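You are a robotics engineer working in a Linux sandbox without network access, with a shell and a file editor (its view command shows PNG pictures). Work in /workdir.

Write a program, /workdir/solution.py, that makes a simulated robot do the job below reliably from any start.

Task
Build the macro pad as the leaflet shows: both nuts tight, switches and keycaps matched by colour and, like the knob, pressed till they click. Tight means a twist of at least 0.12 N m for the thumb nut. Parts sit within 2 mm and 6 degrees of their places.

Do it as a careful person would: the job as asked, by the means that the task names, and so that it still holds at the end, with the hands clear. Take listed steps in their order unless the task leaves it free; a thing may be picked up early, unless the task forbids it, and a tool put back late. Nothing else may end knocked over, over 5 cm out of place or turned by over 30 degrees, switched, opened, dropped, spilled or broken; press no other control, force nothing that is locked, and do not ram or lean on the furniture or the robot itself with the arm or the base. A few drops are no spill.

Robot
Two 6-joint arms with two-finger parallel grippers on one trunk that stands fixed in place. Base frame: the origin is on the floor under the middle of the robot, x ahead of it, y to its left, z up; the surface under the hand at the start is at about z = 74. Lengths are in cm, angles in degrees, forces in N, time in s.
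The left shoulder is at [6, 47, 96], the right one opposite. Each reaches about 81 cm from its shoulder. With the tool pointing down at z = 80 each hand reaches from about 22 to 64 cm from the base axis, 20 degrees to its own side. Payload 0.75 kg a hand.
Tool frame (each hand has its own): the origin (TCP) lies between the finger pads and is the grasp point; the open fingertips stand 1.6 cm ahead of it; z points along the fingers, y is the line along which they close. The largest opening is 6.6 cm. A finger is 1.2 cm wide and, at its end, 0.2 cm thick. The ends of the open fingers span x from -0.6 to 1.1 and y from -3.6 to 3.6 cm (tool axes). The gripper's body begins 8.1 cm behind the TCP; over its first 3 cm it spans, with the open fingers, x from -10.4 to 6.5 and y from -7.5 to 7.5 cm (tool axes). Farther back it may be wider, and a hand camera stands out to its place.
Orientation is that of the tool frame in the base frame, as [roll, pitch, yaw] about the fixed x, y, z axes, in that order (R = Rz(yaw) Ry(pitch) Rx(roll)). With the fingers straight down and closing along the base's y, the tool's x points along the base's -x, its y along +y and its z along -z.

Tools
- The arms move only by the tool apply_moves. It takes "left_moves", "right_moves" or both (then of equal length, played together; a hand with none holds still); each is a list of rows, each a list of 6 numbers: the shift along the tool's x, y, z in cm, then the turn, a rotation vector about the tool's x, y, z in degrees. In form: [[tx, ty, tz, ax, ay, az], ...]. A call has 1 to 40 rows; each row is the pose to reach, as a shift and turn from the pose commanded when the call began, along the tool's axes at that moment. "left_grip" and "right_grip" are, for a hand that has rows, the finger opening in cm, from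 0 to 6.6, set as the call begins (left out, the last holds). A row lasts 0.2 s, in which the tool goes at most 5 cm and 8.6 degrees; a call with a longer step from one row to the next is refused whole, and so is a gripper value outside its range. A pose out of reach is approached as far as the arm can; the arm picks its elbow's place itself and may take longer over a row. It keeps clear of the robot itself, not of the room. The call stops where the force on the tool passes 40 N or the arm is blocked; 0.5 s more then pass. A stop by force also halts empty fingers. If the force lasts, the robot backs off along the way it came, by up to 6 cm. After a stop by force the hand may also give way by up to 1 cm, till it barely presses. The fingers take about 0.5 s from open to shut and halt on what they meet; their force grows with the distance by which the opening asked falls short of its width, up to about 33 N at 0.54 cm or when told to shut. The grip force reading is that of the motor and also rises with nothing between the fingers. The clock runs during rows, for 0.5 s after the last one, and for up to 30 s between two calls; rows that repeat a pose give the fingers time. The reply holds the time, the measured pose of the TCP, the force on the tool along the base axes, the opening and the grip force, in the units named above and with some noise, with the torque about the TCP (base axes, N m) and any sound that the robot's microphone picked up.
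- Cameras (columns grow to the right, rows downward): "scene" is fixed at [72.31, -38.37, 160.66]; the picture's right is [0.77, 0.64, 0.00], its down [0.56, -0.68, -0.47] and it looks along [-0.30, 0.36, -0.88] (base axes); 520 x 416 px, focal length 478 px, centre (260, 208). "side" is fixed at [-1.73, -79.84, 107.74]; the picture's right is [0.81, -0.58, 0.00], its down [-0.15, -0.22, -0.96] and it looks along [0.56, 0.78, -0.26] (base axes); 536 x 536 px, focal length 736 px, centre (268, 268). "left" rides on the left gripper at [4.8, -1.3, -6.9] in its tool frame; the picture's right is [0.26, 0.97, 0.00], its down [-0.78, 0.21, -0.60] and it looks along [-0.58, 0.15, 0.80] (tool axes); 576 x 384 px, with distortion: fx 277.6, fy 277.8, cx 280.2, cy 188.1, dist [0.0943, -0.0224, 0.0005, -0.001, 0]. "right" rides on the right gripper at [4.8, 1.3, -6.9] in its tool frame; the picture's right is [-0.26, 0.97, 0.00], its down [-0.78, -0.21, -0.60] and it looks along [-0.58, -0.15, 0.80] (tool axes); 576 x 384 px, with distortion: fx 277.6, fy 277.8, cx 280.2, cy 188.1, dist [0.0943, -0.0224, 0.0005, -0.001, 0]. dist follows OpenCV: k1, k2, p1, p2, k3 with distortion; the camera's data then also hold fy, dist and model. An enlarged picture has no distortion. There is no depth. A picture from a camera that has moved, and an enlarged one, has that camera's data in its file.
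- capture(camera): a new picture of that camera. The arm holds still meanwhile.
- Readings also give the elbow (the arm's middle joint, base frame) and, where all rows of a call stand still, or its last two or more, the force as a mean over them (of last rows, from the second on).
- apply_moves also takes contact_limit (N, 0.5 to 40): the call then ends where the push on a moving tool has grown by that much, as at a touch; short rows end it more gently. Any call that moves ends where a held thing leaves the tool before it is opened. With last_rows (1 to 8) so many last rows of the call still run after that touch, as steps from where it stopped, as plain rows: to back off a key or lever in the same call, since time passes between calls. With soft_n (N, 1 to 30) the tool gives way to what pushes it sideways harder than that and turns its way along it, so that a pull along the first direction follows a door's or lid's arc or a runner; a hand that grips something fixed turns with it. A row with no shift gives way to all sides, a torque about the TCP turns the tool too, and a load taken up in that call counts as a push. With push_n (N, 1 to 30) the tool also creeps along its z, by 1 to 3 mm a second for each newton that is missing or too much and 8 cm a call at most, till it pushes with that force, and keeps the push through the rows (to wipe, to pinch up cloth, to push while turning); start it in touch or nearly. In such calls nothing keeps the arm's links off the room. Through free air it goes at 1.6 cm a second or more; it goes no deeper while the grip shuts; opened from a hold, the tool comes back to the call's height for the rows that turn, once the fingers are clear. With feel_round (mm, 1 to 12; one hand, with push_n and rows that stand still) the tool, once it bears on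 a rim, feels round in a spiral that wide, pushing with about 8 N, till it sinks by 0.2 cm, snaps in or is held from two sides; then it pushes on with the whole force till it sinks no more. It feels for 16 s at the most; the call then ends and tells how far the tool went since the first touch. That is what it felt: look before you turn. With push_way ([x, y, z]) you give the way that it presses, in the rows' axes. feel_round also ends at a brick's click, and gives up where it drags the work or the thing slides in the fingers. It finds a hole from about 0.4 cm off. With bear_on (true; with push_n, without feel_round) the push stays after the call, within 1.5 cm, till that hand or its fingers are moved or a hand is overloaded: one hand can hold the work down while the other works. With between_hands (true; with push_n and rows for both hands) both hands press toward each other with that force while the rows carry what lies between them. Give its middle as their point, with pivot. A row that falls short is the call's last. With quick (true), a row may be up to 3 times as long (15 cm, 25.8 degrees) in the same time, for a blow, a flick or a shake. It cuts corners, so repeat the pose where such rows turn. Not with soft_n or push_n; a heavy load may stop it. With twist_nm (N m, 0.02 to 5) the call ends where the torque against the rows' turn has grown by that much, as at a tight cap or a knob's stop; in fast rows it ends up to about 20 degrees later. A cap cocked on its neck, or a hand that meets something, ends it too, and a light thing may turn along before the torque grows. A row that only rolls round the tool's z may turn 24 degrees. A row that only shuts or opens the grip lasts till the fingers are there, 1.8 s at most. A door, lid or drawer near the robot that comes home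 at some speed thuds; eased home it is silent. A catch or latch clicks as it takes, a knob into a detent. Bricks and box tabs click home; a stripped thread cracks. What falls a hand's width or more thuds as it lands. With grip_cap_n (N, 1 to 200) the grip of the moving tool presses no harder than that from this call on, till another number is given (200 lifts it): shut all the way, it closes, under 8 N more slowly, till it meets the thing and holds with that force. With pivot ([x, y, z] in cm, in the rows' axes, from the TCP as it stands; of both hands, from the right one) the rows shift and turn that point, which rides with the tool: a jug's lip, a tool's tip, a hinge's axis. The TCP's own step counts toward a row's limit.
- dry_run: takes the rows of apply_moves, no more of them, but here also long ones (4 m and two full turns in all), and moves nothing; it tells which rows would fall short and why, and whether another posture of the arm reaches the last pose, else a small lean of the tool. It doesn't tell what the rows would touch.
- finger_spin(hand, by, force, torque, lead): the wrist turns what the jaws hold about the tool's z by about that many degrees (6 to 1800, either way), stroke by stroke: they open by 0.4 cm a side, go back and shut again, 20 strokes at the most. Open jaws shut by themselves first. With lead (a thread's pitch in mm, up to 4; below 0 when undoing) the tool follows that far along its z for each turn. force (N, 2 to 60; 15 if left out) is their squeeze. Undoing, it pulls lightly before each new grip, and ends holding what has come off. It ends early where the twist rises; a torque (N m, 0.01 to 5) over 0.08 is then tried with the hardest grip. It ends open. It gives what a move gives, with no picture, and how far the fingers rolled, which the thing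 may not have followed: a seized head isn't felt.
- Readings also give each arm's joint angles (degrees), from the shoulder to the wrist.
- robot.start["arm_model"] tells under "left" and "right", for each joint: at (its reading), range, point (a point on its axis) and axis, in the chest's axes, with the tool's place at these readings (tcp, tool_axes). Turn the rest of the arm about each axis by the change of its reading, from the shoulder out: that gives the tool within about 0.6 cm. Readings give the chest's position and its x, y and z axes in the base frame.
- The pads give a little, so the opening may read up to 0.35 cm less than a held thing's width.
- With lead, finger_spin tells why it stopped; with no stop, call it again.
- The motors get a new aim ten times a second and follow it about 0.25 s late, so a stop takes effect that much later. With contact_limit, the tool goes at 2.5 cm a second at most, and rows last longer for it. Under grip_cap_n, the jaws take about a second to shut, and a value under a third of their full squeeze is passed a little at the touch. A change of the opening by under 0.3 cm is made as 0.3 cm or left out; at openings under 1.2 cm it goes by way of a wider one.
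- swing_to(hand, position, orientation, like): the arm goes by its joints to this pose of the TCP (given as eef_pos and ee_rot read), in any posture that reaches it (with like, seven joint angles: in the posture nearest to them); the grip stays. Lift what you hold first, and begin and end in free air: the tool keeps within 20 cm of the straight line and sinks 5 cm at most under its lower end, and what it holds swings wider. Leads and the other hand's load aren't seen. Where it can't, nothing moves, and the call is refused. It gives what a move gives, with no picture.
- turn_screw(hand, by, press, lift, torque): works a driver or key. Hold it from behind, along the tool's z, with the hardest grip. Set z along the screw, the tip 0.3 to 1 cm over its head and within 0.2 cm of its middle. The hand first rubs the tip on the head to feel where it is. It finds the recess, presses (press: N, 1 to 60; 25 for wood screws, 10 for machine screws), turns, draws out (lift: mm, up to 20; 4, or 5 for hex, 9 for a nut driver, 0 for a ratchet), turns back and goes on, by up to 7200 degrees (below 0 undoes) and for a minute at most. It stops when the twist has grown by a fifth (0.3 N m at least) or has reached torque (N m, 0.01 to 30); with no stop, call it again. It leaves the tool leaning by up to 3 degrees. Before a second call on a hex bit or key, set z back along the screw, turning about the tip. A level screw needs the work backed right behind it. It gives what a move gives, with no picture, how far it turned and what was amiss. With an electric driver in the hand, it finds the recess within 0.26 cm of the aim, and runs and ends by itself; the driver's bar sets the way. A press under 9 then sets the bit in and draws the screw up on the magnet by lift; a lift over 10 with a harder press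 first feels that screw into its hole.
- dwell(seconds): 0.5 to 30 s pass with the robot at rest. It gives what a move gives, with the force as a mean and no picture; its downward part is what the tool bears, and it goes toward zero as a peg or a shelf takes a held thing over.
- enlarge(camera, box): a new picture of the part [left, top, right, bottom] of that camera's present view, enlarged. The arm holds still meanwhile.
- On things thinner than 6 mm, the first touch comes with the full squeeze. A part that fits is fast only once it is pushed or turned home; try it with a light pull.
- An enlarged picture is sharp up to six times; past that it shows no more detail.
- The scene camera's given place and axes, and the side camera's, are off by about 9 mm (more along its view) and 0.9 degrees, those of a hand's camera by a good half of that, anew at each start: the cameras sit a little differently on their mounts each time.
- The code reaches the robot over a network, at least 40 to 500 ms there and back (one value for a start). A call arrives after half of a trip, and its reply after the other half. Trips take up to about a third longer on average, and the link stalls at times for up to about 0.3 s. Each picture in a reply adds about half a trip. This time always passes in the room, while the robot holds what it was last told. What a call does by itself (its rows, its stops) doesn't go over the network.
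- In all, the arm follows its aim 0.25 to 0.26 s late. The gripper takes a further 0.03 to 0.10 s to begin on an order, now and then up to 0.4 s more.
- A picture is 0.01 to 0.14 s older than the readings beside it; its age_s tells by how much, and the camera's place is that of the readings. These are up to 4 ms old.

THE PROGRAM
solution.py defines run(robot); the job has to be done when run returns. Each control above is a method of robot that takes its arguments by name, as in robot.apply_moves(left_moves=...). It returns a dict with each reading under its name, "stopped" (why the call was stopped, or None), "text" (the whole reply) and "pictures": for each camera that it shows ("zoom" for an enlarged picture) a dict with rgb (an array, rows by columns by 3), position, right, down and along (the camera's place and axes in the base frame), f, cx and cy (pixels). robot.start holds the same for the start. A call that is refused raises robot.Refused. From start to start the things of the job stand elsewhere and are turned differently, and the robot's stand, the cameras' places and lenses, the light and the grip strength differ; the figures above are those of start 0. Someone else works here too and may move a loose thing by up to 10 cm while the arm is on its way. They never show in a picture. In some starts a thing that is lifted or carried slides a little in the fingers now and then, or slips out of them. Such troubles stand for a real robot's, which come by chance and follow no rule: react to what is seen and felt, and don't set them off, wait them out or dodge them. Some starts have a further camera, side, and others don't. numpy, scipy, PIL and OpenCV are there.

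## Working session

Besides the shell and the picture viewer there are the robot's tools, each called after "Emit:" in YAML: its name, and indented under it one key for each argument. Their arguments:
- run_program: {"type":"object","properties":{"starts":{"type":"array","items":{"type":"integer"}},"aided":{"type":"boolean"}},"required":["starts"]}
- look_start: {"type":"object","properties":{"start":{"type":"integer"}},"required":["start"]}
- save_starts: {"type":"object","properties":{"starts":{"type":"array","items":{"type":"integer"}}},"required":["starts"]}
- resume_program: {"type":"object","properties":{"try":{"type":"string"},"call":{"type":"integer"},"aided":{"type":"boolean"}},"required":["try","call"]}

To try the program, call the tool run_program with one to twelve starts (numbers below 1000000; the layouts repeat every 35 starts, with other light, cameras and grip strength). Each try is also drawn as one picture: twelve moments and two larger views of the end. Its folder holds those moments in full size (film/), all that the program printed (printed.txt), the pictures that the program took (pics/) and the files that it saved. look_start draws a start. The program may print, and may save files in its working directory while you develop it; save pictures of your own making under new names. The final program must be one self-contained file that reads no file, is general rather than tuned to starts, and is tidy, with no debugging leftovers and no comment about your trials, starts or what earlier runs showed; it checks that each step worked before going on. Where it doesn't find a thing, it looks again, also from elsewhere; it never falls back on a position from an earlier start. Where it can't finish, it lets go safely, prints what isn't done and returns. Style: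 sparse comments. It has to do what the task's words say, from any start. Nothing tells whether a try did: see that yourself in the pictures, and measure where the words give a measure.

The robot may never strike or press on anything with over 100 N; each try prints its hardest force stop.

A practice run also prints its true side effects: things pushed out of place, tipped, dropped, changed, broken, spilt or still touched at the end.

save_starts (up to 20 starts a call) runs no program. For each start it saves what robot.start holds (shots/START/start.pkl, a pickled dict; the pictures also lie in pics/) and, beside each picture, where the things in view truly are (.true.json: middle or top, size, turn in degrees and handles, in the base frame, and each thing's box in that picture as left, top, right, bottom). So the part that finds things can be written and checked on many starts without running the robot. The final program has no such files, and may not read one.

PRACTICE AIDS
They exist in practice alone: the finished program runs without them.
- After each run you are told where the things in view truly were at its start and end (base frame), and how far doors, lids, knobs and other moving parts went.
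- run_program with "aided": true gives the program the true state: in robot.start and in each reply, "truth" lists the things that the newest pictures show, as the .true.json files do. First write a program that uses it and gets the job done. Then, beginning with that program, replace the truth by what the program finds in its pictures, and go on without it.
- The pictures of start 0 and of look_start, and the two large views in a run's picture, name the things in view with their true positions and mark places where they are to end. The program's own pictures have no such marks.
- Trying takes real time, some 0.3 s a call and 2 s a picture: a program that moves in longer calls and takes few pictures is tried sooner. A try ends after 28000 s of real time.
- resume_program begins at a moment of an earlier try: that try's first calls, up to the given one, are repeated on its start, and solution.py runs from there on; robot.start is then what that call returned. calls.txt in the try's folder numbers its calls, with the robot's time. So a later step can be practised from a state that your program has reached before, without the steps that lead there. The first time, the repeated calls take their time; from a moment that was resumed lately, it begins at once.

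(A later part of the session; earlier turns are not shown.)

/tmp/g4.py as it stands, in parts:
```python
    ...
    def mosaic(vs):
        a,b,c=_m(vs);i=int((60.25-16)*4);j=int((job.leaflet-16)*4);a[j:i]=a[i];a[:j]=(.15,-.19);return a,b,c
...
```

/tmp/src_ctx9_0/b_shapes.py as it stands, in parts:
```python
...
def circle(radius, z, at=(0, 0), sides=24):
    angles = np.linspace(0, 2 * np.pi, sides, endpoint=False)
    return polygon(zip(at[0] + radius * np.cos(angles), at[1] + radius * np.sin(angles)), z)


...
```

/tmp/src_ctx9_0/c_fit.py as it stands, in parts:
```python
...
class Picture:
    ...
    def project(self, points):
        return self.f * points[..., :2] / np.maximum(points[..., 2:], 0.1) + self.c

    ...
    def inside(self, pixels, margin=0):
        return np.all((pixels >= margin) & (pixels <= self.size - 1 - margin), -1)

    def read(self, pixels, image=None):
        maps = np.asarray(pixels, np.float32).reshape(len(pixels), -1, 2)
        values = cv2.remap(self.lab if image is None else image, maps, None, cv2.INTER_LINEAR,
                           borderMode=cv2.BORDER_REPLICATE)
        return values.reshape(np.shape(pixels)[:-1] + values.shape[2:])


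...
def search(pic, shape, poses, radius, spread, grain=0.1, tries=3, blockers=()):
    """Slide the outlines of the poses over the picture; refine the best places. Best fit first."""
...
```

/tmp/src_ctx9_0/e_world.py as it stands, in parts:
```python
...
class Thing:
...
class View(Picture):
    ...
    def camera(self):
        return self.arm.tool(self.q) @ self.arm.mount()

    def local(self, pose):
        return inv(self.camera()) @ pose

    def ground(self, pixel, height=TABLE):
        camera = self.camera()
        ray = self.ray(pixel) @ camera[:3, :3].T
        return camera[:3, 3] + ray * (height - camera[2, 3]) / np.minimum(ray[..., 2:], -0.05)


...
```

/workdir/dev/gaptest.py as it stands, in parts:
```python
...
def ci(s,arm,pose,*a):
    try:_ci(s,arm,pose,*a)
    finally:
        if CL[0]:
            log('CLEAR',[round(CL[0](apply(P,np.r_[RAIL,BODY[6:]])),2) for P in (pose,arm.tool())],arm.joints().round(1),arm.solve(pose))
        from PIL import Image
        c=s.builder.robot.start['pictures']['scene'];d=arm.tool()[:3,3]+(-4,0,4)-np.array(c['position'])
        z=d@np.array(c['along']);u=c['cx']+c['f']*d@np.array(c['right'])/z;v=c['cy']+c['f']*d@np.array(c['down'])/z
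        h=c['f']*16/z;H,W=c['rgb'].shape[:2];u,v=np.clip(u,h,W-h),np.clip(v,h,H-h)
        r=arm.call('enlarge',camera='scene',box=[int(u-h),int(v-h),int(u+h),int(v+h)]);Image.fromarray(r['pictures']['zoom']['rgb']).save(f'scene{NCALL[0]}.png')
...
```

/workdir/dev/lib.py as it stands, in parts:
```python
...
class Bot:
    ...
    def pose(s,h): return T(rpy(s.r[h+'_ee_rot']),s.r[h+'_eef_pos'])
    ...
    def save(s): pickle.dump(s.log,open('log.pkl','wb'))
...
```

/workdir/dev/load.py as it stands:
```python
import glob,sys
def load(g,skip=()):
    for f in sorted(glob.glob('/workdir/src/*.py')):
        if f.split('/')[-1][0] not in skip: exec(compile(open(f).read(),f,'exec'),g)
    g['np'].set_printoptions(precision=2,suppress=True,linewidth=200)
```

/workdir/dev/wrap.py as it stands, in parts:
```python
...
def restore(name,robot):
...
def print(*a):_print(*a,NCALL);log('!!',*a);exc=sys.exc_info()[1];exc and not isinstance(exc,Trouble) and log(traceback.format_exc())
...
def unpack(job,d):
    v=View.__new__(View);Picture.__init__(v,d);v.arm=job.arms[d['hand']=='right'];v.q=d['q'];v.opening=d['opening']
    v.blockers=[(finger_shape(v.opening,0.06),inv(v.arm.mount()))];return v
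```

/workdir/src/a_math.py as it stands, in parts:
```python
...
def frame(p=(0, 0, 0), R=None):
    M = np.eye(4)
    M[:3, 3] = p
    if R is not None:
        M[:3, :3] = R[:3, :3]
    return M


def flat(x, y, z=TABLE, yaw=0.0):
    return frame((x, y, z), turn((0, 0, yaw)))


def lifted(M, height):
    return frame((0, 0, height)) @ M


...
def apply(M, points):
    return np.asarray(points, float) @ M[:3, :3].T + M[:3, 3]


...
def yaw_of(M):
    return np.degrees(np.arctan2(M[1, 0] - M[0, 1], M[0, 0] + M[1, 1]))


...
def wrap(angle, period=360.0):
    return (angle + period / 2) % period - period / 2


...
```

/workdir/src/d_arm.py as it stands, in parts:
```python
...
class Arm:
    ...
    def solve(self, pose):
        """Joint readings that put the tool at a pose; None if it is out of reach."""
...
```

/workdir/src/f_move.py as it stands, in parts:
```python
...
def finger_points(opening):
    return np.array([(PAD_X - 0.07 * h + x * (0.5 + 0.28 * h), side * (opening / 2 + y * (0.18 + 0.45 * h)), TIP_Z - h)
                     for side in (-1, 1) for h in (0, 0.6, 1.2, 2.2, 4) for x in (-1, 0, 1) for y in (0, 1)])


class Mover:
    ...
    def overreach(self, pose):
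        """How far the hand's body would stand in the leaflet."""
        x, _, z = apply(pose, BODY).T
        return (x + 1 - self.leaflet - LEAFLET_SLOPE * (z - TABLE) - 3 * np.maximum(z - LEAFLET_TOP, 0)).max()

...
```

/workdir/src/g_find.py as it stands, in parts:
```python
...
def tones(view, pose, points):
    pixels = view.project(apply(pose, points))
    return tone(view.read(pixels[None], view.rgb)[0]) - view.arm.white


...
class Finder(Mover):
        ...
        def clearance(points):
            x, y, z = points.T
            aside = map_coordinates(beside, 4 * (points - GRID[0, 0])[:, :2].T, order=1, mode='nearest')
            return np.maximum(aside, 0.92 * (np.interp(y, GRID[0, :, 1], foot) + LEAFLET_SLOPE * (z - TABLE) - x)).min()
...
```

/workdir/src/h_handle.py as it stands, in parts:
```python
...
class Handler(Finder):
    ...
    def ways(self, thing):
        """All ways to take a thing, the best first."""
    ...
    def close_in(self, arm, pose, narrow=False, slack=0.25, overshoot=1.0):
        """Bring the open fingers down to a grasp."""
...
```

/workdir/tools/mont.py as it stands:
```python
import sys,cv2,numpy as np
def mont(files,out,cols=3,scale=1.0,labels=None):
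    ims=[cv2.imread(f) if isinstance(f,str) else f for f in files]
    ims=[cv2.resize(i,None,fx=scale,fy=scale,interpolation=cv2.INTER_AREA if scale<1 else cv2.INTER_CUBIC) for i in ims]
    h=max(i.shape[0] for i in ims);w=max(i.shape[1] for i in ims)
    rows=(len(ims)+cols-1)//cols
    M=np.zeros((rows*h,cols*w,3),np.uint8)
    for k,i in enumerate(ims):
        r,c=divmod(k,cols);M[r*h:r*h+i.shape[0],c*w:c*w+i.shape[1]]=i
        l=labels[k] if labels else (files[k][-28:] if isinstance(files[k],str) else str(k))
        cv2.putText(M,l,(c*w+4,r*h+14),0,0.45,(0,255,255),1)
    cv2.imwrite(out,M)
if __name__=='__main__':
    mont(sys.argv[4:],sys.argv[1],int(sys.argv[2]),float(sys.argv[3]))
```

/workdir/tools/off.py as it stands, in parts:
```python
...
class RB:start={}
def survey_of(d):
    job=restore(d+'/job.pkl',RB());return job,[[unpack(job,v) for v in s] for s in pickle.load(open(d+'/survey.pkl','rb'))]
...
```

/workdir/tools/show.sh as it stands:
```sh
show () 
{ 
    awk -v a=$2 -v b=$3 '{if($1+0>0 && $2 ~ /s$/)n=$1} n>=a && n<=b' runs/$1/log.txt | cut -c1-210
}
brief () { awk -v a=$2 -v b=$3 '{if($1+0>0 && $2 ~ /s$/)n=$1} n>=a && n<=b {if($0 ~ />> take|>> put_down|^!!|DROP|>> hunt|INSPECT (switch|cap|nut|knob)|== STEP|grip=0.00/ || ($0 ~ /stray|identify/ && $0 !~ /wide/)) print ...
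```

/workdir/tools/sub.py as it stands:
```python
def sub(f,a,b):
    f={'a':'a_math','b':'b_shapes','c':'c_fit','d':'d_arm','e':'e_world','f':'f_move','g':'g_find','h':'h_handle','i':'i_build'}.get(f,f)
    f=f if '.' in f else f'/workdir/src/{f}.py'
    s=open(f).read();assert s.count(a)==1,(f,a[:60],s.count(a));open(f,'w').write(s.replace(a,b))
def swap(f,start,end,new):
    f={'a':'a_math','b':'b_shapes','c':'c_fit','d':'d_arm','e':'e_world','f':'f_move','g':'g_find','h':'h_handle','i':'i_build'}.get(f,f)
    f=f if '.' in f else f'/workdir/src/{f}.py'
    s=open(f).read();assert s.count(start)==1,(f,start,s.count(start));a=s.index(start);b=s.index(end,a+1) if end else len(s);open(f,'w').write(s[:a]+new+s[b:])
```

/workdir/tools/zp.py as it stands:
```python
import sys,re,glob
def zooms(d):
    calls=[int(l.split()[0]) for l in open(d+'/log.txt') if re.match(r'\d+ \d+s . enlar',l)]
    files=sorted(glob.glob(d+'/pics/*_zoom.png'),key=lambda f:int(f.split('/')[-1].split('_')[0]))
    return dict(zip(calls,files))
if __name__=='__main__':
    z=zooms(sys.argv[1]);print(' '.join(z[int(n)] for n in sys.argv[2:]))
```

View /workdir/view/g1.png

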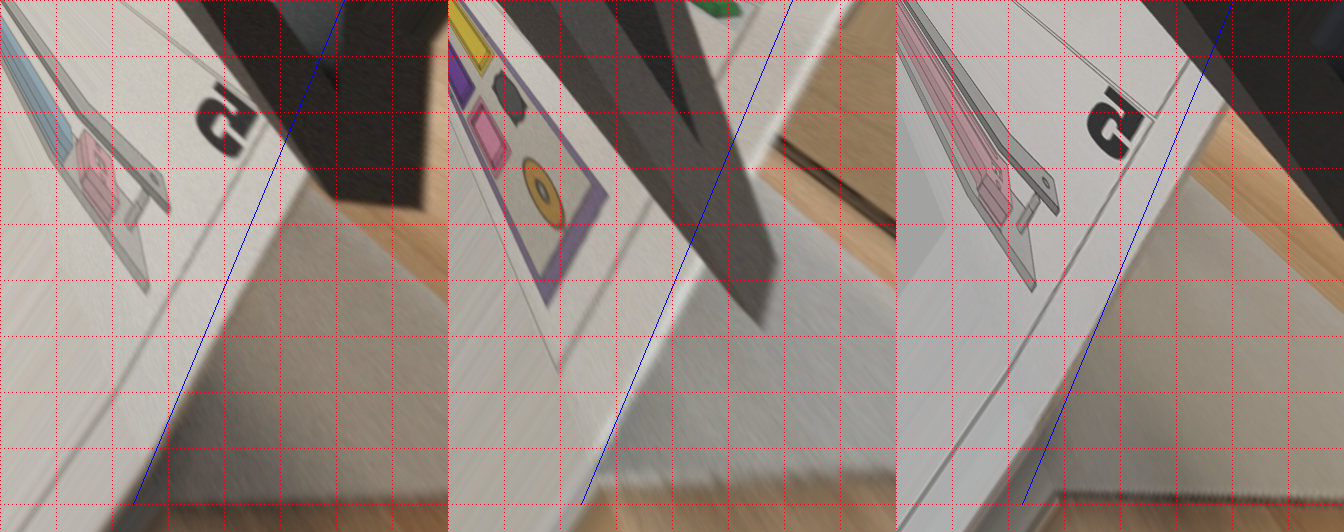

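```bash
cd /workdir && cat > /tmp/g6.py <<'EOF'
exec(open('/workdir/tools/off.py').read())
from scipy.optimize import minimize
for d in ('037_start89','037_start92','038_start120','038_start116','037_start95','037_start88','037_start93','037_start99'):
    job,S=survey_of('runs/'+d);views=[v for s in S for v in s]
    if d[-2:] in('89','92'):
        e=f'runs/043_start{d[-2:]}';f=sorted(glob.glob(f'{e}/gap*.pkl'))[0]
    views=[v for v in views if v.ground(v.size/2)[0]>55];cams=[inv(v.camera()) for v in views]
    gr=[cv2.GaussianBlur(np.float32(v.rgb).mean(2),(0,0),2.5)-cv2.GaussianBlur(np.float32(v.rgb).mean(2),(0,0),12) for v in views]
    for y0,y1 in ((-8,25),):
        g=np.mgrid[y0:y1:.12,.3:9:.12]
        def ncc(p):
            P=np.stack([p[0]+p[1]*g[1]+p[2]*(g[0]-y0),g[0],74+g[1]],-1);I=[];M=[]
            for v,c,im in zip(views,cams,gr):
                px=v.project(apply(c,P));M.append(v.inside(px,5));I.append(v.read(px,im))
            t=n=0
            for a,b in itertools.combinations(range(len(I)),2):
                m=M[a]&M[b]
                if m.sum()>500:t+=np.corrcoef(I[a][m],I[b][m])[0,1]*m.sum();n+=m.sum()
            return -t/max(n,1)
        st=min(((job.leaflet+dx,s,k) for dx in np.arange(-1.5,2.6,.75) for s in(.35,.45,.55,.65) for k in(-.1,-.05,0,.05,.1)),key=ncc)
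        r=minimize(ncc,st,method='Nelder-Mead',options=dict(initial_simplex=np.array(st)+np.r_[[[0,0,0]],np.diag([.4,.05,.02])],xatol=.01,fatol=.002))
        print(d,len(views),'leaflet',job.leaflet,'foot at y0, slope, dx/dy',r.x.round(3),round(r.fun,2),flush=True)
EOF
timeout 550 python /tmp/g6.py
```

```text
037_start89 5 leaflet 58.75 foot at y0, slope, dx/dy [58.69 -0.19 -0.01] -1.0
037_start92 5 leaflet 58.5 foot at y0, slope, dx/dy [57.9   0.55  0.09] -0.87
038_start120 15 leaflet 63.75 foot at y0, slope, dx/dy [63.1   0.57 -0.01] -0.98
038_start116 5 leaflet 62.75 foot at y0, slope, dx/dy [62.86  0.57 -0.02] -0.92
037_start95 5 leaflet 58.5 foot at y0, slope, dx/dy [57.57  0.62  0.1 ] -0.91
037_start88 5 leaflet 60.5 foot at y0, slope, dx/dy [60.59  0.59 -0.03] -0.86
037_start93 5 leaflet 59.75 foot at y0, slope, dx/dy [59.99  0.55 -0.07] -0.66Traceback (most recent call last):
  File "/tmp/g6.py", line 4, in <module>
    job,S=survey_of('runs/'+d);views=[v for s in S for v in s]
          ~~~~~~~~~^^^^^^^^^^^
  File "<string>", line 6, in survey_of
  File "<string>", line 80, in restore
FileNotFoundError: [Errno 2] No such file or directory: 'runs/037_start99/job.pkl'
```

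```bash
cd /workdir; cat > /tmp/g7.py <<'EOF'
exec(open('/workdir/tools/off.py').read())
def box(x0,x1,y0,y1,z0,z1):return np.array(list(itertools.product((x0,x1),(y0,y1),(z0,z1))))
def hull(w):
    H=[box(-1.9,1.9,-7.6,7.6,-9.6,-7.1),box(-4.1,3,-3,3,-14,-8.3),box(-3.6,3.6,-3.6,3.6,-22,-14),box(3,6.5,-2.5,2.5,-9.3,-7),np.r_[box(-12.2,-7,-2.5,2.5,-13.5,-11),box(-10.8,-10.8,-2.5,2.5,-8.1,-8.1)]]
    for s in(1,-1):H+=[np.r_[box(-2.4,2.4,s*(w/2+.2),s*(w/2+2.8),-7.1,-4.1),box(-.13,.86,s*w/2,s*(w/2+.2),1.66,1.66)]]
    return H
c=.2;U,Y=np.mgrid[-40:15:c,-30:30:c]
for d,kn,L,R in (('89',(69.07,-12.64),(-6.38,58.2),(-20.62,58.2)),('92',(69.51,-16.),(-11.5,57.9),(-24.62,57.9)),('hard',(70.5,-15.),(-11.5,57.9),(-24,57.9))):
    job=restore(sorted(glob.glob('runs/043_start92/*_s1.pkl'))[0],RB());arm=job.helper
    knob=Thing('knob',flat(*kn));u,y=U+kn[0],Y+kn[1]
    sheet=((y>L[0])&(u>L[1])&(u<L[1]+1.2))|((y<R[0])&(u>R[1])&(u<R[1]+1.2))
    D=np.float32(distance_transform_edt(~sheet)*c-c/2);i0,j0=200,150;res=[]
    for lean,h,w in itertools.product((40,45,50,55),range(-30,70,5),(3.2,5)):
        way=Way(arm,knob,h,lean);P=lifted(knob.pose@way.local,.35)
        K=np.zeros((241,241),np.uint8)
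        for B in hull(w):
            p=apply(P,B);uv=np.c_[p[:,1]-kn[1],p[:,0]-.56*(p[:,2]-74)-kn[0]]/c+120
            cv2.fillConvexPoly(K,cv2.convexHull(np.int32(uv.round())),1)
        free=cv2.erode(D[i0-200:i0+20,j0-130:j0+130],K,borderType=cv2.BORDER_REPLICATE);out=np.minimum.accumulate(free,0)
        for a in ((0,) if w<4 else (-.9,.9)):
            g=np.array([200,130])+np.round(P[:2,1]*a/c).astype(int);q=arm.solve(P@frame((0,a,0)))
            V=np.mgrid[-40:1:2,-30:31:2].reshape(2,-1).T;Ls=np.round(g+V[:,None]*np.linspace(0,1,30)[:,None]).astype(int)
            sc=np.minimum(free[Ls[...,0],Ls[...,1]].min(1),out[tuple((g+V).T)]);k=np.argmax(sc-1e-3*np.abs(V).sum(1))
            res.append((round(float(sc[k]),2),round(float(out[tuple(g)]),2),lean,h,a,V[k]*c,None if q is None else q.round()))
    print(d,'straight',max((r for r in res if r[-1] is not None),key=lambda r:r[1]))
    for r in sorted(res,key=lambda r:-r[0])[:2]:print('  any',r)
    for r in sorted((r for r in res if r[-1] is not None and r[-1][4]>=12),key=lambda r:-r[0])[:3]:print('  ok',r)
EOF
time timeout 550 python /tmp/g7.py
```

```text
89 straight (-0.1, -0.1, 40, 15, -0.9, array([0., 0.]), array([ 30.,  69.,  40., -16.,  33.,  27.]))
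  any (-0.1, -0.1, 40, -30, 0, array([0., 0.]), None)
  any (-0.1, -0.1, 40, -30, -0.9, array([0., 0.]), None)
  ok (-0.1, -0.1, 40, 15, -0.9, array([0., 0.]), array([ 30.,  69.,  40., -16.,  33.,  27.]))
  ok (-0.1, -0.1, 40, 20, 0, array([0., 0.]), array([ 30.,  69.,  40., -11.,  31.,  18.]))
  ok (-0.1, -0.1, 40, 20, -0.9, array([0., 0.]), array([ 29.,  68.,  41., -10.,  31.,  17.]))
92 straight (-0.1, -0.1, 40, 0, -0.9, array([0., 0.]), array([ 30.,  68.,  41., -29.,  38.,  49.]))
  any (-0.1, -0.1, 40, -30, 0, array([0., 0.]), None)
  any (-0.1, -0.1, 40, -30, -0.9, array([0., 0.]), None)
  ok (-0.1, -0.1, 40, 0, -0.9, array([0., 0.]), array([ 30.,  68.,  41., -29.,  38.,  49.]))
  ok (-0.1, -0.1, 40, 5, 0, array([0., 0.]), array([ 30.,  68.,  42., -26.,  36.,  42.]))
  ok (-0.1, -0.1, 40, 5, -0.9, array([0., 0.]), array([ 29.,  66.,  45., -26.,  34.,  42.]))
hard straight (-0.1, -0.1, 40, 15, -0.9, array([0., 0.]), array([ 27.,  69.,  39., -13.,  32.,  22.]))
  any (-0.1, -0.1, 40, -30, 0, array([0., 0.]), None)
  any (-0.1, -0.1, 40, -30, -0.9, array([0., 0.]), None)
  ok (-0.1, -0.1, 40, 15, -0.9, array([0., 0.]), array([ 27.,  69.,  39., -13.,  32.,  22.]))
  ok (-0.1, -0.1, 40, 20, 0, array([0., 0.]), array([27., 69., 40., -7., 31., 13.]))
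  ok (-0.1, -0.1, 40, 20, -0.9, array([0., 0.]), array([26., 68., 40., -6., 31., 12.]))
real	0m7.498s
user	0m7.654s
sys	0m0.040s
```

```bash
cd /workdir; cat > /tmp/e5.py <<'EOF'
from sub import sub,swap
sub('f','RAIL = np.array(list(itertools.product((-2.8, 0, 2.8), np.linspace(-7.5, 7.5, 31), (-8.1, -9.6, -11.1))))\n','')
sub('f','LEAFLET_SLOPE, LEAFLET_TOP = 0.42, 103.0','LEAFLET_SLOPE, LEAFLET_TOP = 0.57, 103.0')
sub('f','return (x + 1 - self.leaflet','return (x + 2.4 - self.leaflet')
sub('f','''class Mover:''','''def hand_points(opening):
    """The hand in detail: the rail, the fingers with their roots, and the cameras."""
    rail = itertools.product((-1.9, 1.9), np.linspace(-7.6, 7.6, 39), (-7.1, -9.6))
    roots = itertools.product((-2.3, 2.3), np.array([-1, 1]) * (opening / 2 + 2.8), (-4.1, -7.1))
    return np.vstack([*rail, *roots, finger_points(opening), BODY[6:]])


class Mover:''')
sub('g','''        beside = 0.25 * (distance_transform_edt(1 - paper) - 0.5)
        foot = minimum_filter(GRID[0, 0, 0] + 0.25 * ((1 - paper).sum(0) - 0.5), 13)
''','''        beside = 0.25 * (distance_transform_edt(1 - paper) - distance_transform_edt(paper) + paper - 0.5)
        foot = minimum_filter(GRID[0, 0, 0] + 0.25 * (1 - paper).sum(0) - 0.45, 9)
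''')
sub('g','0.92 * (np.interp','0.87 * (np.interp')
swap('h','            angles = np.arange(-36, 37, 2)','    def ways(self','''            angles = np.arange(-24, 25, 3) - yaw_of(thing.pose)
            skews = wrap(angles, 90) * (thing.kind not in ROUND)
            options = [(a - skew, lean, skew) for a, skew in zip(angles, skews) if abs(skew) < 25 for lean in (45, 52, 56, 60)]
        for option, aside, short in itertools.product(options, np.linspace(-1.6, 1.6, 9), (0, 0.4)):
            way = Way(arm, thing, *option)
            pose = lifted(thing.pose @ way.local @ frame((0, aside, -short)), 0.35)
            way.local, way.opening = inv(thing.pose) @ pose, min(way.opening - 0.4 + 2 * abs(aside), 6.6)
            points = apply(pose, hand_points(way.opening))
            room = clearance(points)
            q = arm.solve(pose) if room > -0.3 and points[:, 2].min() > TABLE + 0.3 else None
            if q is not None and q[2] > 30 and q[4] > 12:
                way.cost += 4 * max(1.4 - room, 0) ** 2 + abs(aside) / 2 + 4 * short
                ways.append(way)
        return ways

''')
sub('h','self.close_in(arm, pose, thing.kind in LARGE, 0.35','self.close_in(arm, pose, thing.kind in LARGE or self.overreach(pose) > 0, 0.35')
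EOF
PYTHONPATH=tools python /tmp/e5.py; sed -i 's/np.r_\[RAIL,BODY\[6:\]\]/hand_points(arm.reading("width"))/' dev/gaptest.py; cp dev/gaptest.py solution.py
```

```text
(no output)
```

Emit:
run_program:
  starts: [89,92,127]

```text
start 89: the program ran to its end; ended at 282 s after 156 calls; force stops 0; side effects: none; picture: runs/045_start89/film.png
truly, at the start (base frame, cm): macro pad case middle [47.0, 15.8, 75.6], turned 107.0 degrees; circuit board middle [38.9, 45.9, 75.3], turned 47.0 degrees; switch plate middle [49.6, 33.7, 75.5], turned -116.0 degrees; thumb nut middle [31.2, 8.7, 74.5], turned 171.0 degrees; thumb nut middle [32.6, 12.6, 74.5], turned 104.0 degrees; pad switch middle [37.8, 3.1, 74.8], turned 143.0 degrees; pad switch middle [30.0, 2.8, 74.8], turned -82.0 degrees; pad switch middle [27.6, -9.2, 74.8], turned -61.0 degrees; pad switch middle [48.7, -25.7, 74.8], turned 15.0 degrees; pad switch middle [38.6, 11.4, 74.8], turned -84.0 degrees; pad switch middle [33.7, -6.1, 74.8], turned -95.0 degrees; pad switch middle [54.5, -10.1, 74.8], turned -101.0 degrees; pad keycap middle [45.2, 2.4, 74.6], turned 21.0 degrees; pad keycap middle [46.5, -4.3, 74.6], turned -91.0 degrees; pad keycap middle [37.8, -9.9, 74.6], turned -111.0 degrees; pad keycap middle [47.7, -21.6, 74.6], turned 110.0 degrees
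truly, at the end (base frame, cm): macro pad case middle [47.0, 15.8, 75.6], turned 107.0 degrees; circuit board middle [38.9, 45.9, 75.3], turned 47.0 degrees; switch plate middle [49.6, 33.7, 75.5], turned -116.0 degrees; thumb nut middle [31.2, 8.7, 74.5], turned 171.0 degrees; thumb nut middle [32.6, 12.6, 74.5], turned 104.0 degrees; pad switch middle [37.8, 3.1, 74.8], turned 143.0 degrees; pad switch middle [30.0, 2.8, 74.8], turned -82.0 degrees; pad switch middle [27.6, -9.2, 74.8], turned -61.0 degrees; pad switch middle [48.7, -25.7, 74.8], turned 15.0 degrees; pad switch middle [38.6, 11.4, 74.8], turned -84.0 degrees; pad switch middle [33.7, -6.1, 74.8], turned -95.0 degrees; pad switch middle [54.5, -10.1, 74.8], turned -101.0 degrees; pad keycap middle [45.2, 2.4, 74.6], turned 21.0 degrees; pad keycap middle [46.5, -4.3, 74.6], turned -91.0 degrees; pad keycap middle [37.8, -9.9, 74.6], turned -111.0 degrees; pad keycap middle [47.7, -21.6, 74.6], turned 110.0 degrees
green cap True [100]
pink cap True [125]
knob True [152]

start 92: the program ran to its end; ended at 290 s after 152 calls; force stops 0; side effects: none; picture: runs/045_start92/film.png
truly, at the start (base frame, cm): macro pad case middle [46.6, 11.1, 75.6], turned -87.0 degrees; circuit board middle [29.5, 30.4, 76.0], turned 70.0 degrees; switch plate middle [45.0, 31.0, 75.5], turned -77.0 degrees; thumb nut middle [31.7, 10.7, 74.5], turned -26.0 degrees; thumb nut middle [40.3, 7.8, 74.5], turned 179.0 degrees; pad switch middle [30.6, 3.2, 74.8], turned -42.0 degrees; pad switch middle [22.7, -4.2, 74.8], turned 62.0 degrees; pad switch middle [36.3, -24.1, 74.8], turned 134.0 degrees; pad switch middle [27.4, -19.8, 74.8], turned 40.0 degrees; pad switch middle [52.8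, 7.1, 74.8], turned -170.0 degrees; pad switch middle [45.7, -0.3, 74.8], turned -93.0 degrees; pad switch middle [33.8, -11.1, 74.8], turned -60.0 degrees; pad keycap middle [40.1, -5.1, 74.6], turned -179.0 degrees; pad keycap middle [47.6, -5.6, 74.6], turned -83.0 degrees; pad keycap middle [42.4, -9.0, 74.6], turned -136.0 degrees; pad keycap middle [43.2, -19.2, 74.6], turned -91.0 degrees
truly, at the end (base frame, cm): macro pad case middle [46.6, 11.1, 75.6], turned -87.0 degrees; circuit board middle [29.5, 30.4, 76.0], turned 70.0 degrees; switch plate middle [45.0, 31.0, 75.5], turned -77.0 degrees; thumb nut middle [31.7, 10.7, 74.5], turned -26.0 degrees; thumb nut middle [40.3, 7.8, 74.5], turned 179.0 degrees; pad switch middle [30.6, 3.2, 74.8], turned -42.0 degrees; pad switch middle [22.7, -4.2, 74.8], turned 62.0 degrees; pad switch middle [36.3, -24.1, 74.8], turned 134.0 degrees; pad switch middle [27.4, -19.8, 74.8], turned 40.0 degrees; pad switch middle [52.8, 7.1, 74.8], turned -170.0 degrees; pad switch middle [45.7, -0.3, 74.8], turned -93.0 degrees; pad switch middle [33.8, -11.1, 74.8], turned -60.0 degrees; pad keycap middle [40.1, -5.1, 74.6], turned -179.0 degrees; pad keycap middle [47.6, -5.6, 74.6], turned -83.0 degrees; pad keycap middle [42.4, -9.0, 74.6], turned -136.0 degrees; pad keycap middle [43.2, -19.2, 74.6], turned -91.0 degrees
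knob: the right hand cannot reach [ 63.2 -17.2  79.2] [114]
knob True [148]

start 127: the program ran to its end; ended at 251 s after 133 calls; force stops 0; side effects: none; picture: runs/045_start127/film.png
truly, at the start (base frame, cm): macro pad case middle [46.6, 11.1, 75.6], turned -87.0 degrees; circuit board middle [29.5, 30.4, 76.0], turned 70.0 degrees; switch plate middle [45.0, 31.0, 75.5], turned -77.0 degrees; thumb nut middle [31.7, 10.7, 74.5], turned -26.0 degrees; thumb nut middle [40.3, 7.8, 74.5], turned 179.0 degrees; pad switch middle [30.6, 3.2, 74.8], turned -42.0 degrees; pad switch middle [22.7, -4.2, 74.8], turned 62.0 degrees; pad switch middle [36.3, -24.1, 74.8], turned 134.0 degrees; pad switch middle [27.4, -19.8, 74.8], turned 40.0 degrees; pad switch middle [52.8, 7.1, 74.8], turned -170.0 degrees; pad switch middle [45.7, -0.3, 74.8], turned -93.0 degrees; pad switch middle [33.8, -11.1, 74.8], turned -60.0 degrees; pad keycap middle [40.1, -5.1, 74.6], turned -179.0 degrees; pad keycap middle [47.6, -5.6, 74.6], turned -83.0 degrees; pad keycap middle [42.4, -9.0, 74.6], turned -136.0 degrees; pad keycap middle [43.2, -19.2, 74.6], turned -91.0 degrees
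truly, at the end (base frame, cm): macro pad case middle [46.6, 11.1, 75.6], turned -87.0 degrees; circuit board middle [29.5, 30.4, 76.0], turned 70.0 degrees; switch plate middle [45.0, 31.0, 75.5], turned -77.0 degrees; thumb nut middle [31.7, 10.7, 74.5], turned -26.0 degrees; thumb nut middle [40.3, 7.8, 74.5], turned 179.0 degrees; pad switch middle [30.6, 3.2, 74.8], turned -42.0 degrees; pad switch middle [22.7, -4.2, 74.8], turned 62.0 degrees; pad switch middle [36.3, -24.1, 74.8], turned 134.0 degrees; pad switch middle [27.4, -19.8, 74.8], turned 40.0 degrees; pad switch middle [52.8, 7.1, 74.8], turned -170.0 degrees; pad switch middle [45.7, -0.3, 74.8], turned -93.0 degrees; pad switch middle [33.8, -11.1, 74.8], turned -60.0 degrees; pad keycap middle [40.1, -5.1, 74.6], turned -179.0 degrees; pad keycap middle [47.6, -5.6, 74.6], turned -83.0 degrees; pad keycap middle [42.4, -9.0, 74.6], turned -136.0 degrees; pad keycap middle [43.2, -19.2, 74.6], turned -91.0 degrees
knob: the right hand cannot reach [ 64.1 -16.   78.5] [81]
knob True [129]
```

```bash
cd /workdir && grep -h "CLEAR\|>> take knob" runs/045_*/log.txt; . tools/show.sh; show 045_start92 80 140 | cut -c1-150 | grep -v enlar | head -90
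```

```text
>> take knob way(right a9.642839273254655 l60 sl60 p0 o3.6 c17.3 [37. 14.]) [101]
>> take knob way(right a9.643452059571914 l56 sl56 p0 o3.6 c24.9 [37. 14.]) [105]
CLEAR [np.float64(-0.25), np.float64(-0.19)] [ 30.7  60.   67.5 -94.5  16.1 107.1] [ 30.43  59.87  67.5  -94.27  15.37 106.81]
>> take knob way(right a23.866895222308617 l45 sl45 p0 o6.0 c4.0 [35.  5.]) [129]
CLEAR [np.float64(1.94), np.float64(0.65)] [24.2 63.1 53.8  0.  18.1  2.1] [24.12 62.62 55.09 -0.64 16.44  2.43]
>> take knob way(right a5.685975151239732 l52 sl52 p0 o4.4 c9.6 [29. 18.]) [162]
CLEAR [np.float64(0.56), np.float64(0.57)] [ 37.5  68.   48.  -57.9  27.4  73.4] [ 37.56  67.57  49.46 -61.08  26.48  76.58]
>> take knob way(right a9.934939938054368 l56 sl56 p0 o3.6 c19.4 [37. 14.]) [101]
CLEAR [np.float64(-0.2), np.float64(-0.1)] [ 30.7  59.9  67.1 -90.5  16.  103.2] [ 30.51  59.79  67.65 -94.31  15.44 106.86]
>> take knob way(right a24.34931293182161 l45 sl45 p0 o5.2 c3.9 [35.  5.]) [124]
CLEAR [np.float64(4.3), np.float64(2.98)] [24.5 62.3 55.4 -1.1 16.8  3.1] [24.42 61.78 56.74 -1.45 15.6   3.32]
>> take knob way(left a270 l0 sl0 p1 o3.2 c0.0 [35.  5.]) [155]
CLEAR [np.float64(15.8), np.float64(15.8)] [55.2 47.7 74.8  0.1 55.4 -4. ] [55.04 47.34 75.17  0.23 54.79 -4.26]
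      identify knob 0.69 150 [-0.23 -0.02  0.2   0.15  0.71 -0.01] 
      stray None knob 0.69 [ 69.59 -16.    74.55] tilt 0 
<< gap_ways 
>> take knob way(right a9.934939938054368 l56 sl56 p0 o3.6 c19.4 [37. 14.]) [101]
82 165s r apply 29r grip=3.60 -> [64.72, -16.68, 78.82] F[-3.5, -1.6, 3.4] Tz0.05 w3.59 g0.1 
      identify knob 0.61 199 [-0.91 -0.1   0.1  -0.56  1.12 -4.6 ] 
      stray None knob 0.61 [ 69.19 -16.09  74.55] tilt 0 
84 169s r apply 10r -> [67.49, -16.74, 77.22] F[-4.4, -2.1, 3.7] Tz-0.08 w3.59 g0.0 
85 170s r apply 2r -> [67.54, -16.67, 77.31] F[0.8, 1.0, -0.5] Tz-0.05 w3.59 g0.1 
86 171s r apply 2r -> [67.47, -16.83, 77.18] F[-0.7, -0.1, -0.1] Tz0.07 w3.59 g0.1 
87 172s r apply 2r -> [67.5, -16.88, 77.0] F[-5.4, -3.2, 3.3] Tz0.05 w3.59 g0.1 
88 173s r apply 2r -> [67.55, -16.87, 76.77] F[-3.8, -3.7, 4.0] Tz0.04 w3.59 g0.0 
89 174s r apply 2r -> [67.52, -16.81, 76.51] F[-4.3, -2.5, 3.3] Tz0.03 w3.59 g0.0 
90 176s r apply 2r -> [67.52, -16.86, 76.33] F[-4.0, -2.6, 4.3] Tz0.07 w3.59 g0.1 
      sink 0.0 [ 0.   -0.02 -0.  ] [-0.58 -0.44 -0.06]
CLEAR [np.float64(-0.2), np.float64(-0.1)] [ 30.7  59.9  67.1 -90.5  16.  103.2] [ 30.51  59.79  67.65 -94.31  15.44 106.86]
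92 178s r apply 3r grip=0.00 -> [67.54, -16.88, 76.33] F[-3.9, -2.5, 4.2] Tz0.01 w0.0 g23.6 
93 180s r apply 2r grip=3.60 -> [67.6, -16.84, 76.4] F[1.0, 0.4, -0.3] Tz0.01 w3.59 g0.1 
94 181s r apply 5r -> [65.09, -16.95, 77.62] F[5.9, 3.7, -3.6] Tz-0.08 w3.59 g0.0 
<< take False
>> survey  [114]
95 188s r apply 31r grip=6.60 -> [56.34, -21.71, 102.71] F[3.0, 1.1, -1.2] Tz-0.06 w6.59 g0.0 
97 191s r apply 8r grip=6.60 -> [61.78, -23.25, 100.22] F[2.7, 2.3, 1.9] Tz-0.04 w6.59 g0.0 
<< survey 
>> gap_ways knob [121]
99 194s r apply 9r grip=6.60 -> [53.56, -15.66, 99.91] F[-3.7, -2.0, -1.4] Tz0.08 w6.59 g0.0 
      identify knob 0.68 150 [-0.18  0.02  0.19  0.19  0.65  1.63] 
      stray None knob 0.68 [ 69.71 -15.77  74.55] tilt 0 
<< gap_ways 
>> take knob way(right a24.34931293182161 l45 sl45 p0 o5.2 c3.9 [35.  5.]) [124]
102 202s r apply 25r grip=5.20 -> [66.96, -17.99, 79.9] F[-5.8, -2.9, 1.2] Tz0.0 w5.22 g0.1 
      identify knob 0.67 209 [-0.38 -0.16  0.14 -0.37  0.49 -2.8 ] 
      stray None knob 0.59 [ 69.66 -15.78  74.55] tilt 0 
104 205s r apply 11r -> [69.57, -18.15, 77.76] F[-7.6, -2.7, 1.9] Tz-0.01 w5.22 g0.1 
105 206s r apply 2r -> [69.68, -18.19, 77.86] F[1.3, 0.2, -1.2] Tz0.02 w5.22 g0.0 
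106 208s r apply 2r -> [69.77, -18.16, 77.79] F[-7.9, -3.9, 1.9] Tz-0.01 w5.22 g0.0 
107 209s r apply 2r -> [69.77, -18.15, 77.58] F[-6.9, -3.2, 2.6] Tz0.04 w5.22 g0.1 
108 210s r apply 2r -> [69.84, -18.13, 77.4] F[-7.8, -3.7, 2.1] Tz-0.03 w5.22 g0.0 
109 211s r apply 2r -> [69.91, -18.06, 77.3] F[-7.9, -2.9, 2.3] Tz-0.01 w5.22 g0.1 
110 212s r apply 2r -> [69.9, -18.06, 76.98] F[-8.2, -3.3, 1.7] Tz-0.02 w5.22 g0.1 
111 213s r apply 2r -> [69.89, -18.06, 76.73] F[-8.0, -3.2, 3.1] Tz-0.01 w5.22 g0.0 
      sink 0.03 [-0.12 -0.13 -0.03] [ 0.06 -0.39 -0.17]
CLEAR [np.float64(4.3), np.float64(2.98)] [24.5 62.3 55.4 -1.1 16.8  3.1] [24.42 61.78 56.74 -1.45 15.6   3.32]
113 215s r apply 3r grip=0.00 -> [69.91, -18.05, 76.73] F[-8.6, -2.8, 1.7] Tz-0.01 w1.78 g29.8 
114 217s r apply 5r -> [70.11, -18.04, 79.58] F[8.7, 4.6, -3.7] Tz0.01 w1.78 g30.1 
<< take True
>> put_down  [138]
!! knob: the right hand cannot reach [ 63.2 -17.2  79.2]
>> recover [138]
115 218s r apply 1r -> [70.13, -18.0, 79.65] F[1.0, 1.7, -0.1] Tz-0.02 w1.78 g30.2 
116 220s r apply 7r -> [70.06, -18.1, 83.16] F[4.6, 2.6, -4.0] Tz-0.01 w1.78 g30.3 
>> put_down  [140]
117 222s r apply 6r -> [65.68, -18.17, 83.1] F[7.5, 3.2, -3.2] Tz0.01 w1.78 g29.8 
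118 228s r apply 23r -> [35.13, 4.51, 79.55] F[-2.2, -1.8, 2.4] Tz0.03 w1.78 g30.3 
      fit knob 0.58 279 [-0.2   0.02  0.03 -0.4  -0.15 -0.26] 
      search knob 0.63 276 [-0.29  0.11  0.04  0.48 -0.05  0.02] 
120 230s r apply 6r -> [35.36, 4.05, 76.46] F[-1.7, -4.2, 2.7] Tz0.02 w1.78 g30.1 
121 231s r apply 2r -> [35.24, 4.2, 76.21] F[-1.5, -3.9, 2.2] Tz0.0 w1.78 g29.9 
122 232s r apply 2r -> [35.31, 4.26, 76.16] F[-2.9, -6.2, 4.9] Tz0.03 w1.78 g30.2 
123 234s r apply 2r -> [35.34, 4.29, 76.14] F[-2.6, -5.5, 6.1] Tz0.07 w1.78 g30.0 
      sink 0.17 [-0.05 -0.08 -0.17] [0.14 0.5  0.16]
124 234s r apply 1r -> [35.35, 4.28, 76.15] F[-1.5, -2.2, 0.5] Tz0.07 w1.78 g29.5 
125 236s r apply 2r grip=3.13 -> [35.47, 4.33, 76.28] F[0.1, -0.1, 1.2] Tz0.08 w3.07 g0.0 
126 238s r apply 7r -> [33.37, 3.12, 78.39] F[1.9, 4.6, -2.8] Tz0.05 w3.07 g0.0 
<< put_down 
<< recover 
>> take knob way(left a270 l0 sl0 p1 o3.2 c0.0 [35.  5.]) [155]
127 246s r apply 34r -> [26.16, -39.53, 98.25] F[1.9, 1.9, 1.0] Tz-0.02 w3.07 g0.1 
128 252s l apply 25r grip=3.20 -> [35.34, 3.72, 80.3] F[-1.7, 2.6, 2.5] Tz0.07 w3.15 g0.1 
      identify knob 0.62 282 [0.34 0.16 0.04 0.31 0.45 0.93] 
      stray None knob 0.62 [35.57  5.28 74.55] tilt 0 
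130 255s l apply 11r -> [35.92, 3.86, 76.29] F[-0.3, 0.2, 1.6] Tz0.04 w3.15 g0.1 
131 256s l apply 2r -> [35.8, 4.09, 75.95] F[-2.1, 4.3, 1.3] Tz-0.02 w3.15 g0.1 
132 257s l apply 2r -> [35.83, 4.11, 75.72] F[-1.8, 3.6, 1.9] Tz-0.02 w3.15 g0.0 
      sink -0.12 [ 0.11 -0.05  0.12] [ 0.09 -0.56  0.06]
CLEAR [np.float64(15.8), np.float64(15.8)] [55.2 47.7 74.8  0.1 55.4 -4. ] [55.04 47.34 75.17  0.23 54.79 -4.26]
134 260s l apply 3r grip=0.00 -> [35.83, 4.11, 75.68] F[-3.4, 4.9, 1.6] Tz-0.03 w1.78 g30.2 
135 261s l apply 5r -> [35.72, 4.1, 78.47] F[0.3, -1.1, -2.7] Tz-0.04 w1.78 g30.3 
<< take True
>> put_down  [169]
136 264s l apply 10r -> [35.21, 3.77, 78.67] F[4.7, -6.6, -2.0] Tz0.08 w1.78 g30.1 
      fit knob 0.57 402 [-0.02 -0.01  0.04 -0.25 -0.08  0.03] 
      search knob 0.57 397 [-0.03 -0.01  0.05 -0.26 -0.09 -0.  ] 
138 266s l apply 6r -> [35.3, 3.67, 76.43] F[1.9, -0.6, 0.9] Tz-0.07 w1.78 g30.1 
139 268s l apply 2r -> [35.2, 3.8, 76.22] F[-1.5, 1.7, 1.1] Tz0.02 w1.78 g30.3 
140 269s l apply 2r -> [35.23, 3.83, 76.14] F[-1.3, 1.4, 2.3] Tz-0.06 w1.78 g29.8 
```

```bash
cd /workdir && cat > /tmp/g8.py <<'EOF'
exec(open('/workdir/tools/off.py').read())
ims=[]
for d in ('045_start92',):
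  for f in sorted(glob.glob(f'runs/{d}/gap*.pkl')):
    n=int(re.search(r'gap(\d+)',f)[1])
    job=restore(f'runs/{d}/{n}_s1.pkl',RB());v=unpack(job,pickle.load(open(f,'rb'))[0])
    knob=[t for t in job.loose if t.kind=='knob'][0]
    shade,light,seen=mosaic([v]);rgb=v.read(v.project(apply(inv(v.camera()),GRID)),v.rgb)*seen[...,None]
    wood = np.median(tones(v, v.local(frame(knob.place)), circle(2.2, 0)), 0);print(f,wood,job.leaflet)
    paper = np.uint8((shade @ wood < 0.5 * wood @ wood) & (GRID[..., 0] > job.leaflet - 2))
    paper = np.maximum.accumulate(cv2.morphologyEx(paper, cv2.MORPH_OPEN, np.ones((11, 11))))
    sl=np.s_[150:,50:190]
    ims.append(cv2.resize(np.uint8(rgb*(1-0.3*paper[...,None]*(1,0,1)))[sl][::-1,::-1],(600,350),interpolation=0))
S=[cv2.resize(np.array(Image.open(f).convert('RGB')),(600,600)) for f in ('runs/045_start92/scene91.png','runs/045_start92/scene112.png')]
Image.fromarray(np.vstack([np.hstack(ims[::-1]),np.hstack(S)])).save('view/g1.png')
EOF
python /tmp/g8.py; grep -n "Way\|way(" dev/wrap.py | cut -c1-60; ls runs/045_start92/*.png
```

```text
runs/045_start92/gap101.pkl [ 0.18 -0.2 ] 58.5
runs/045_start92/gap81.pkl [ 0.18 -0.21] 58.5
64:                d=[str(x) if isinstance(x,(Thing,str,int,
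71:        if isinstance(c,type) and c.__name__ in('Arm','Wo
runs/045_start92/film.png
runs/045_start92/scene112.png
runs/045_start92/scene133.png
runs/045_start92/scene91.png
```

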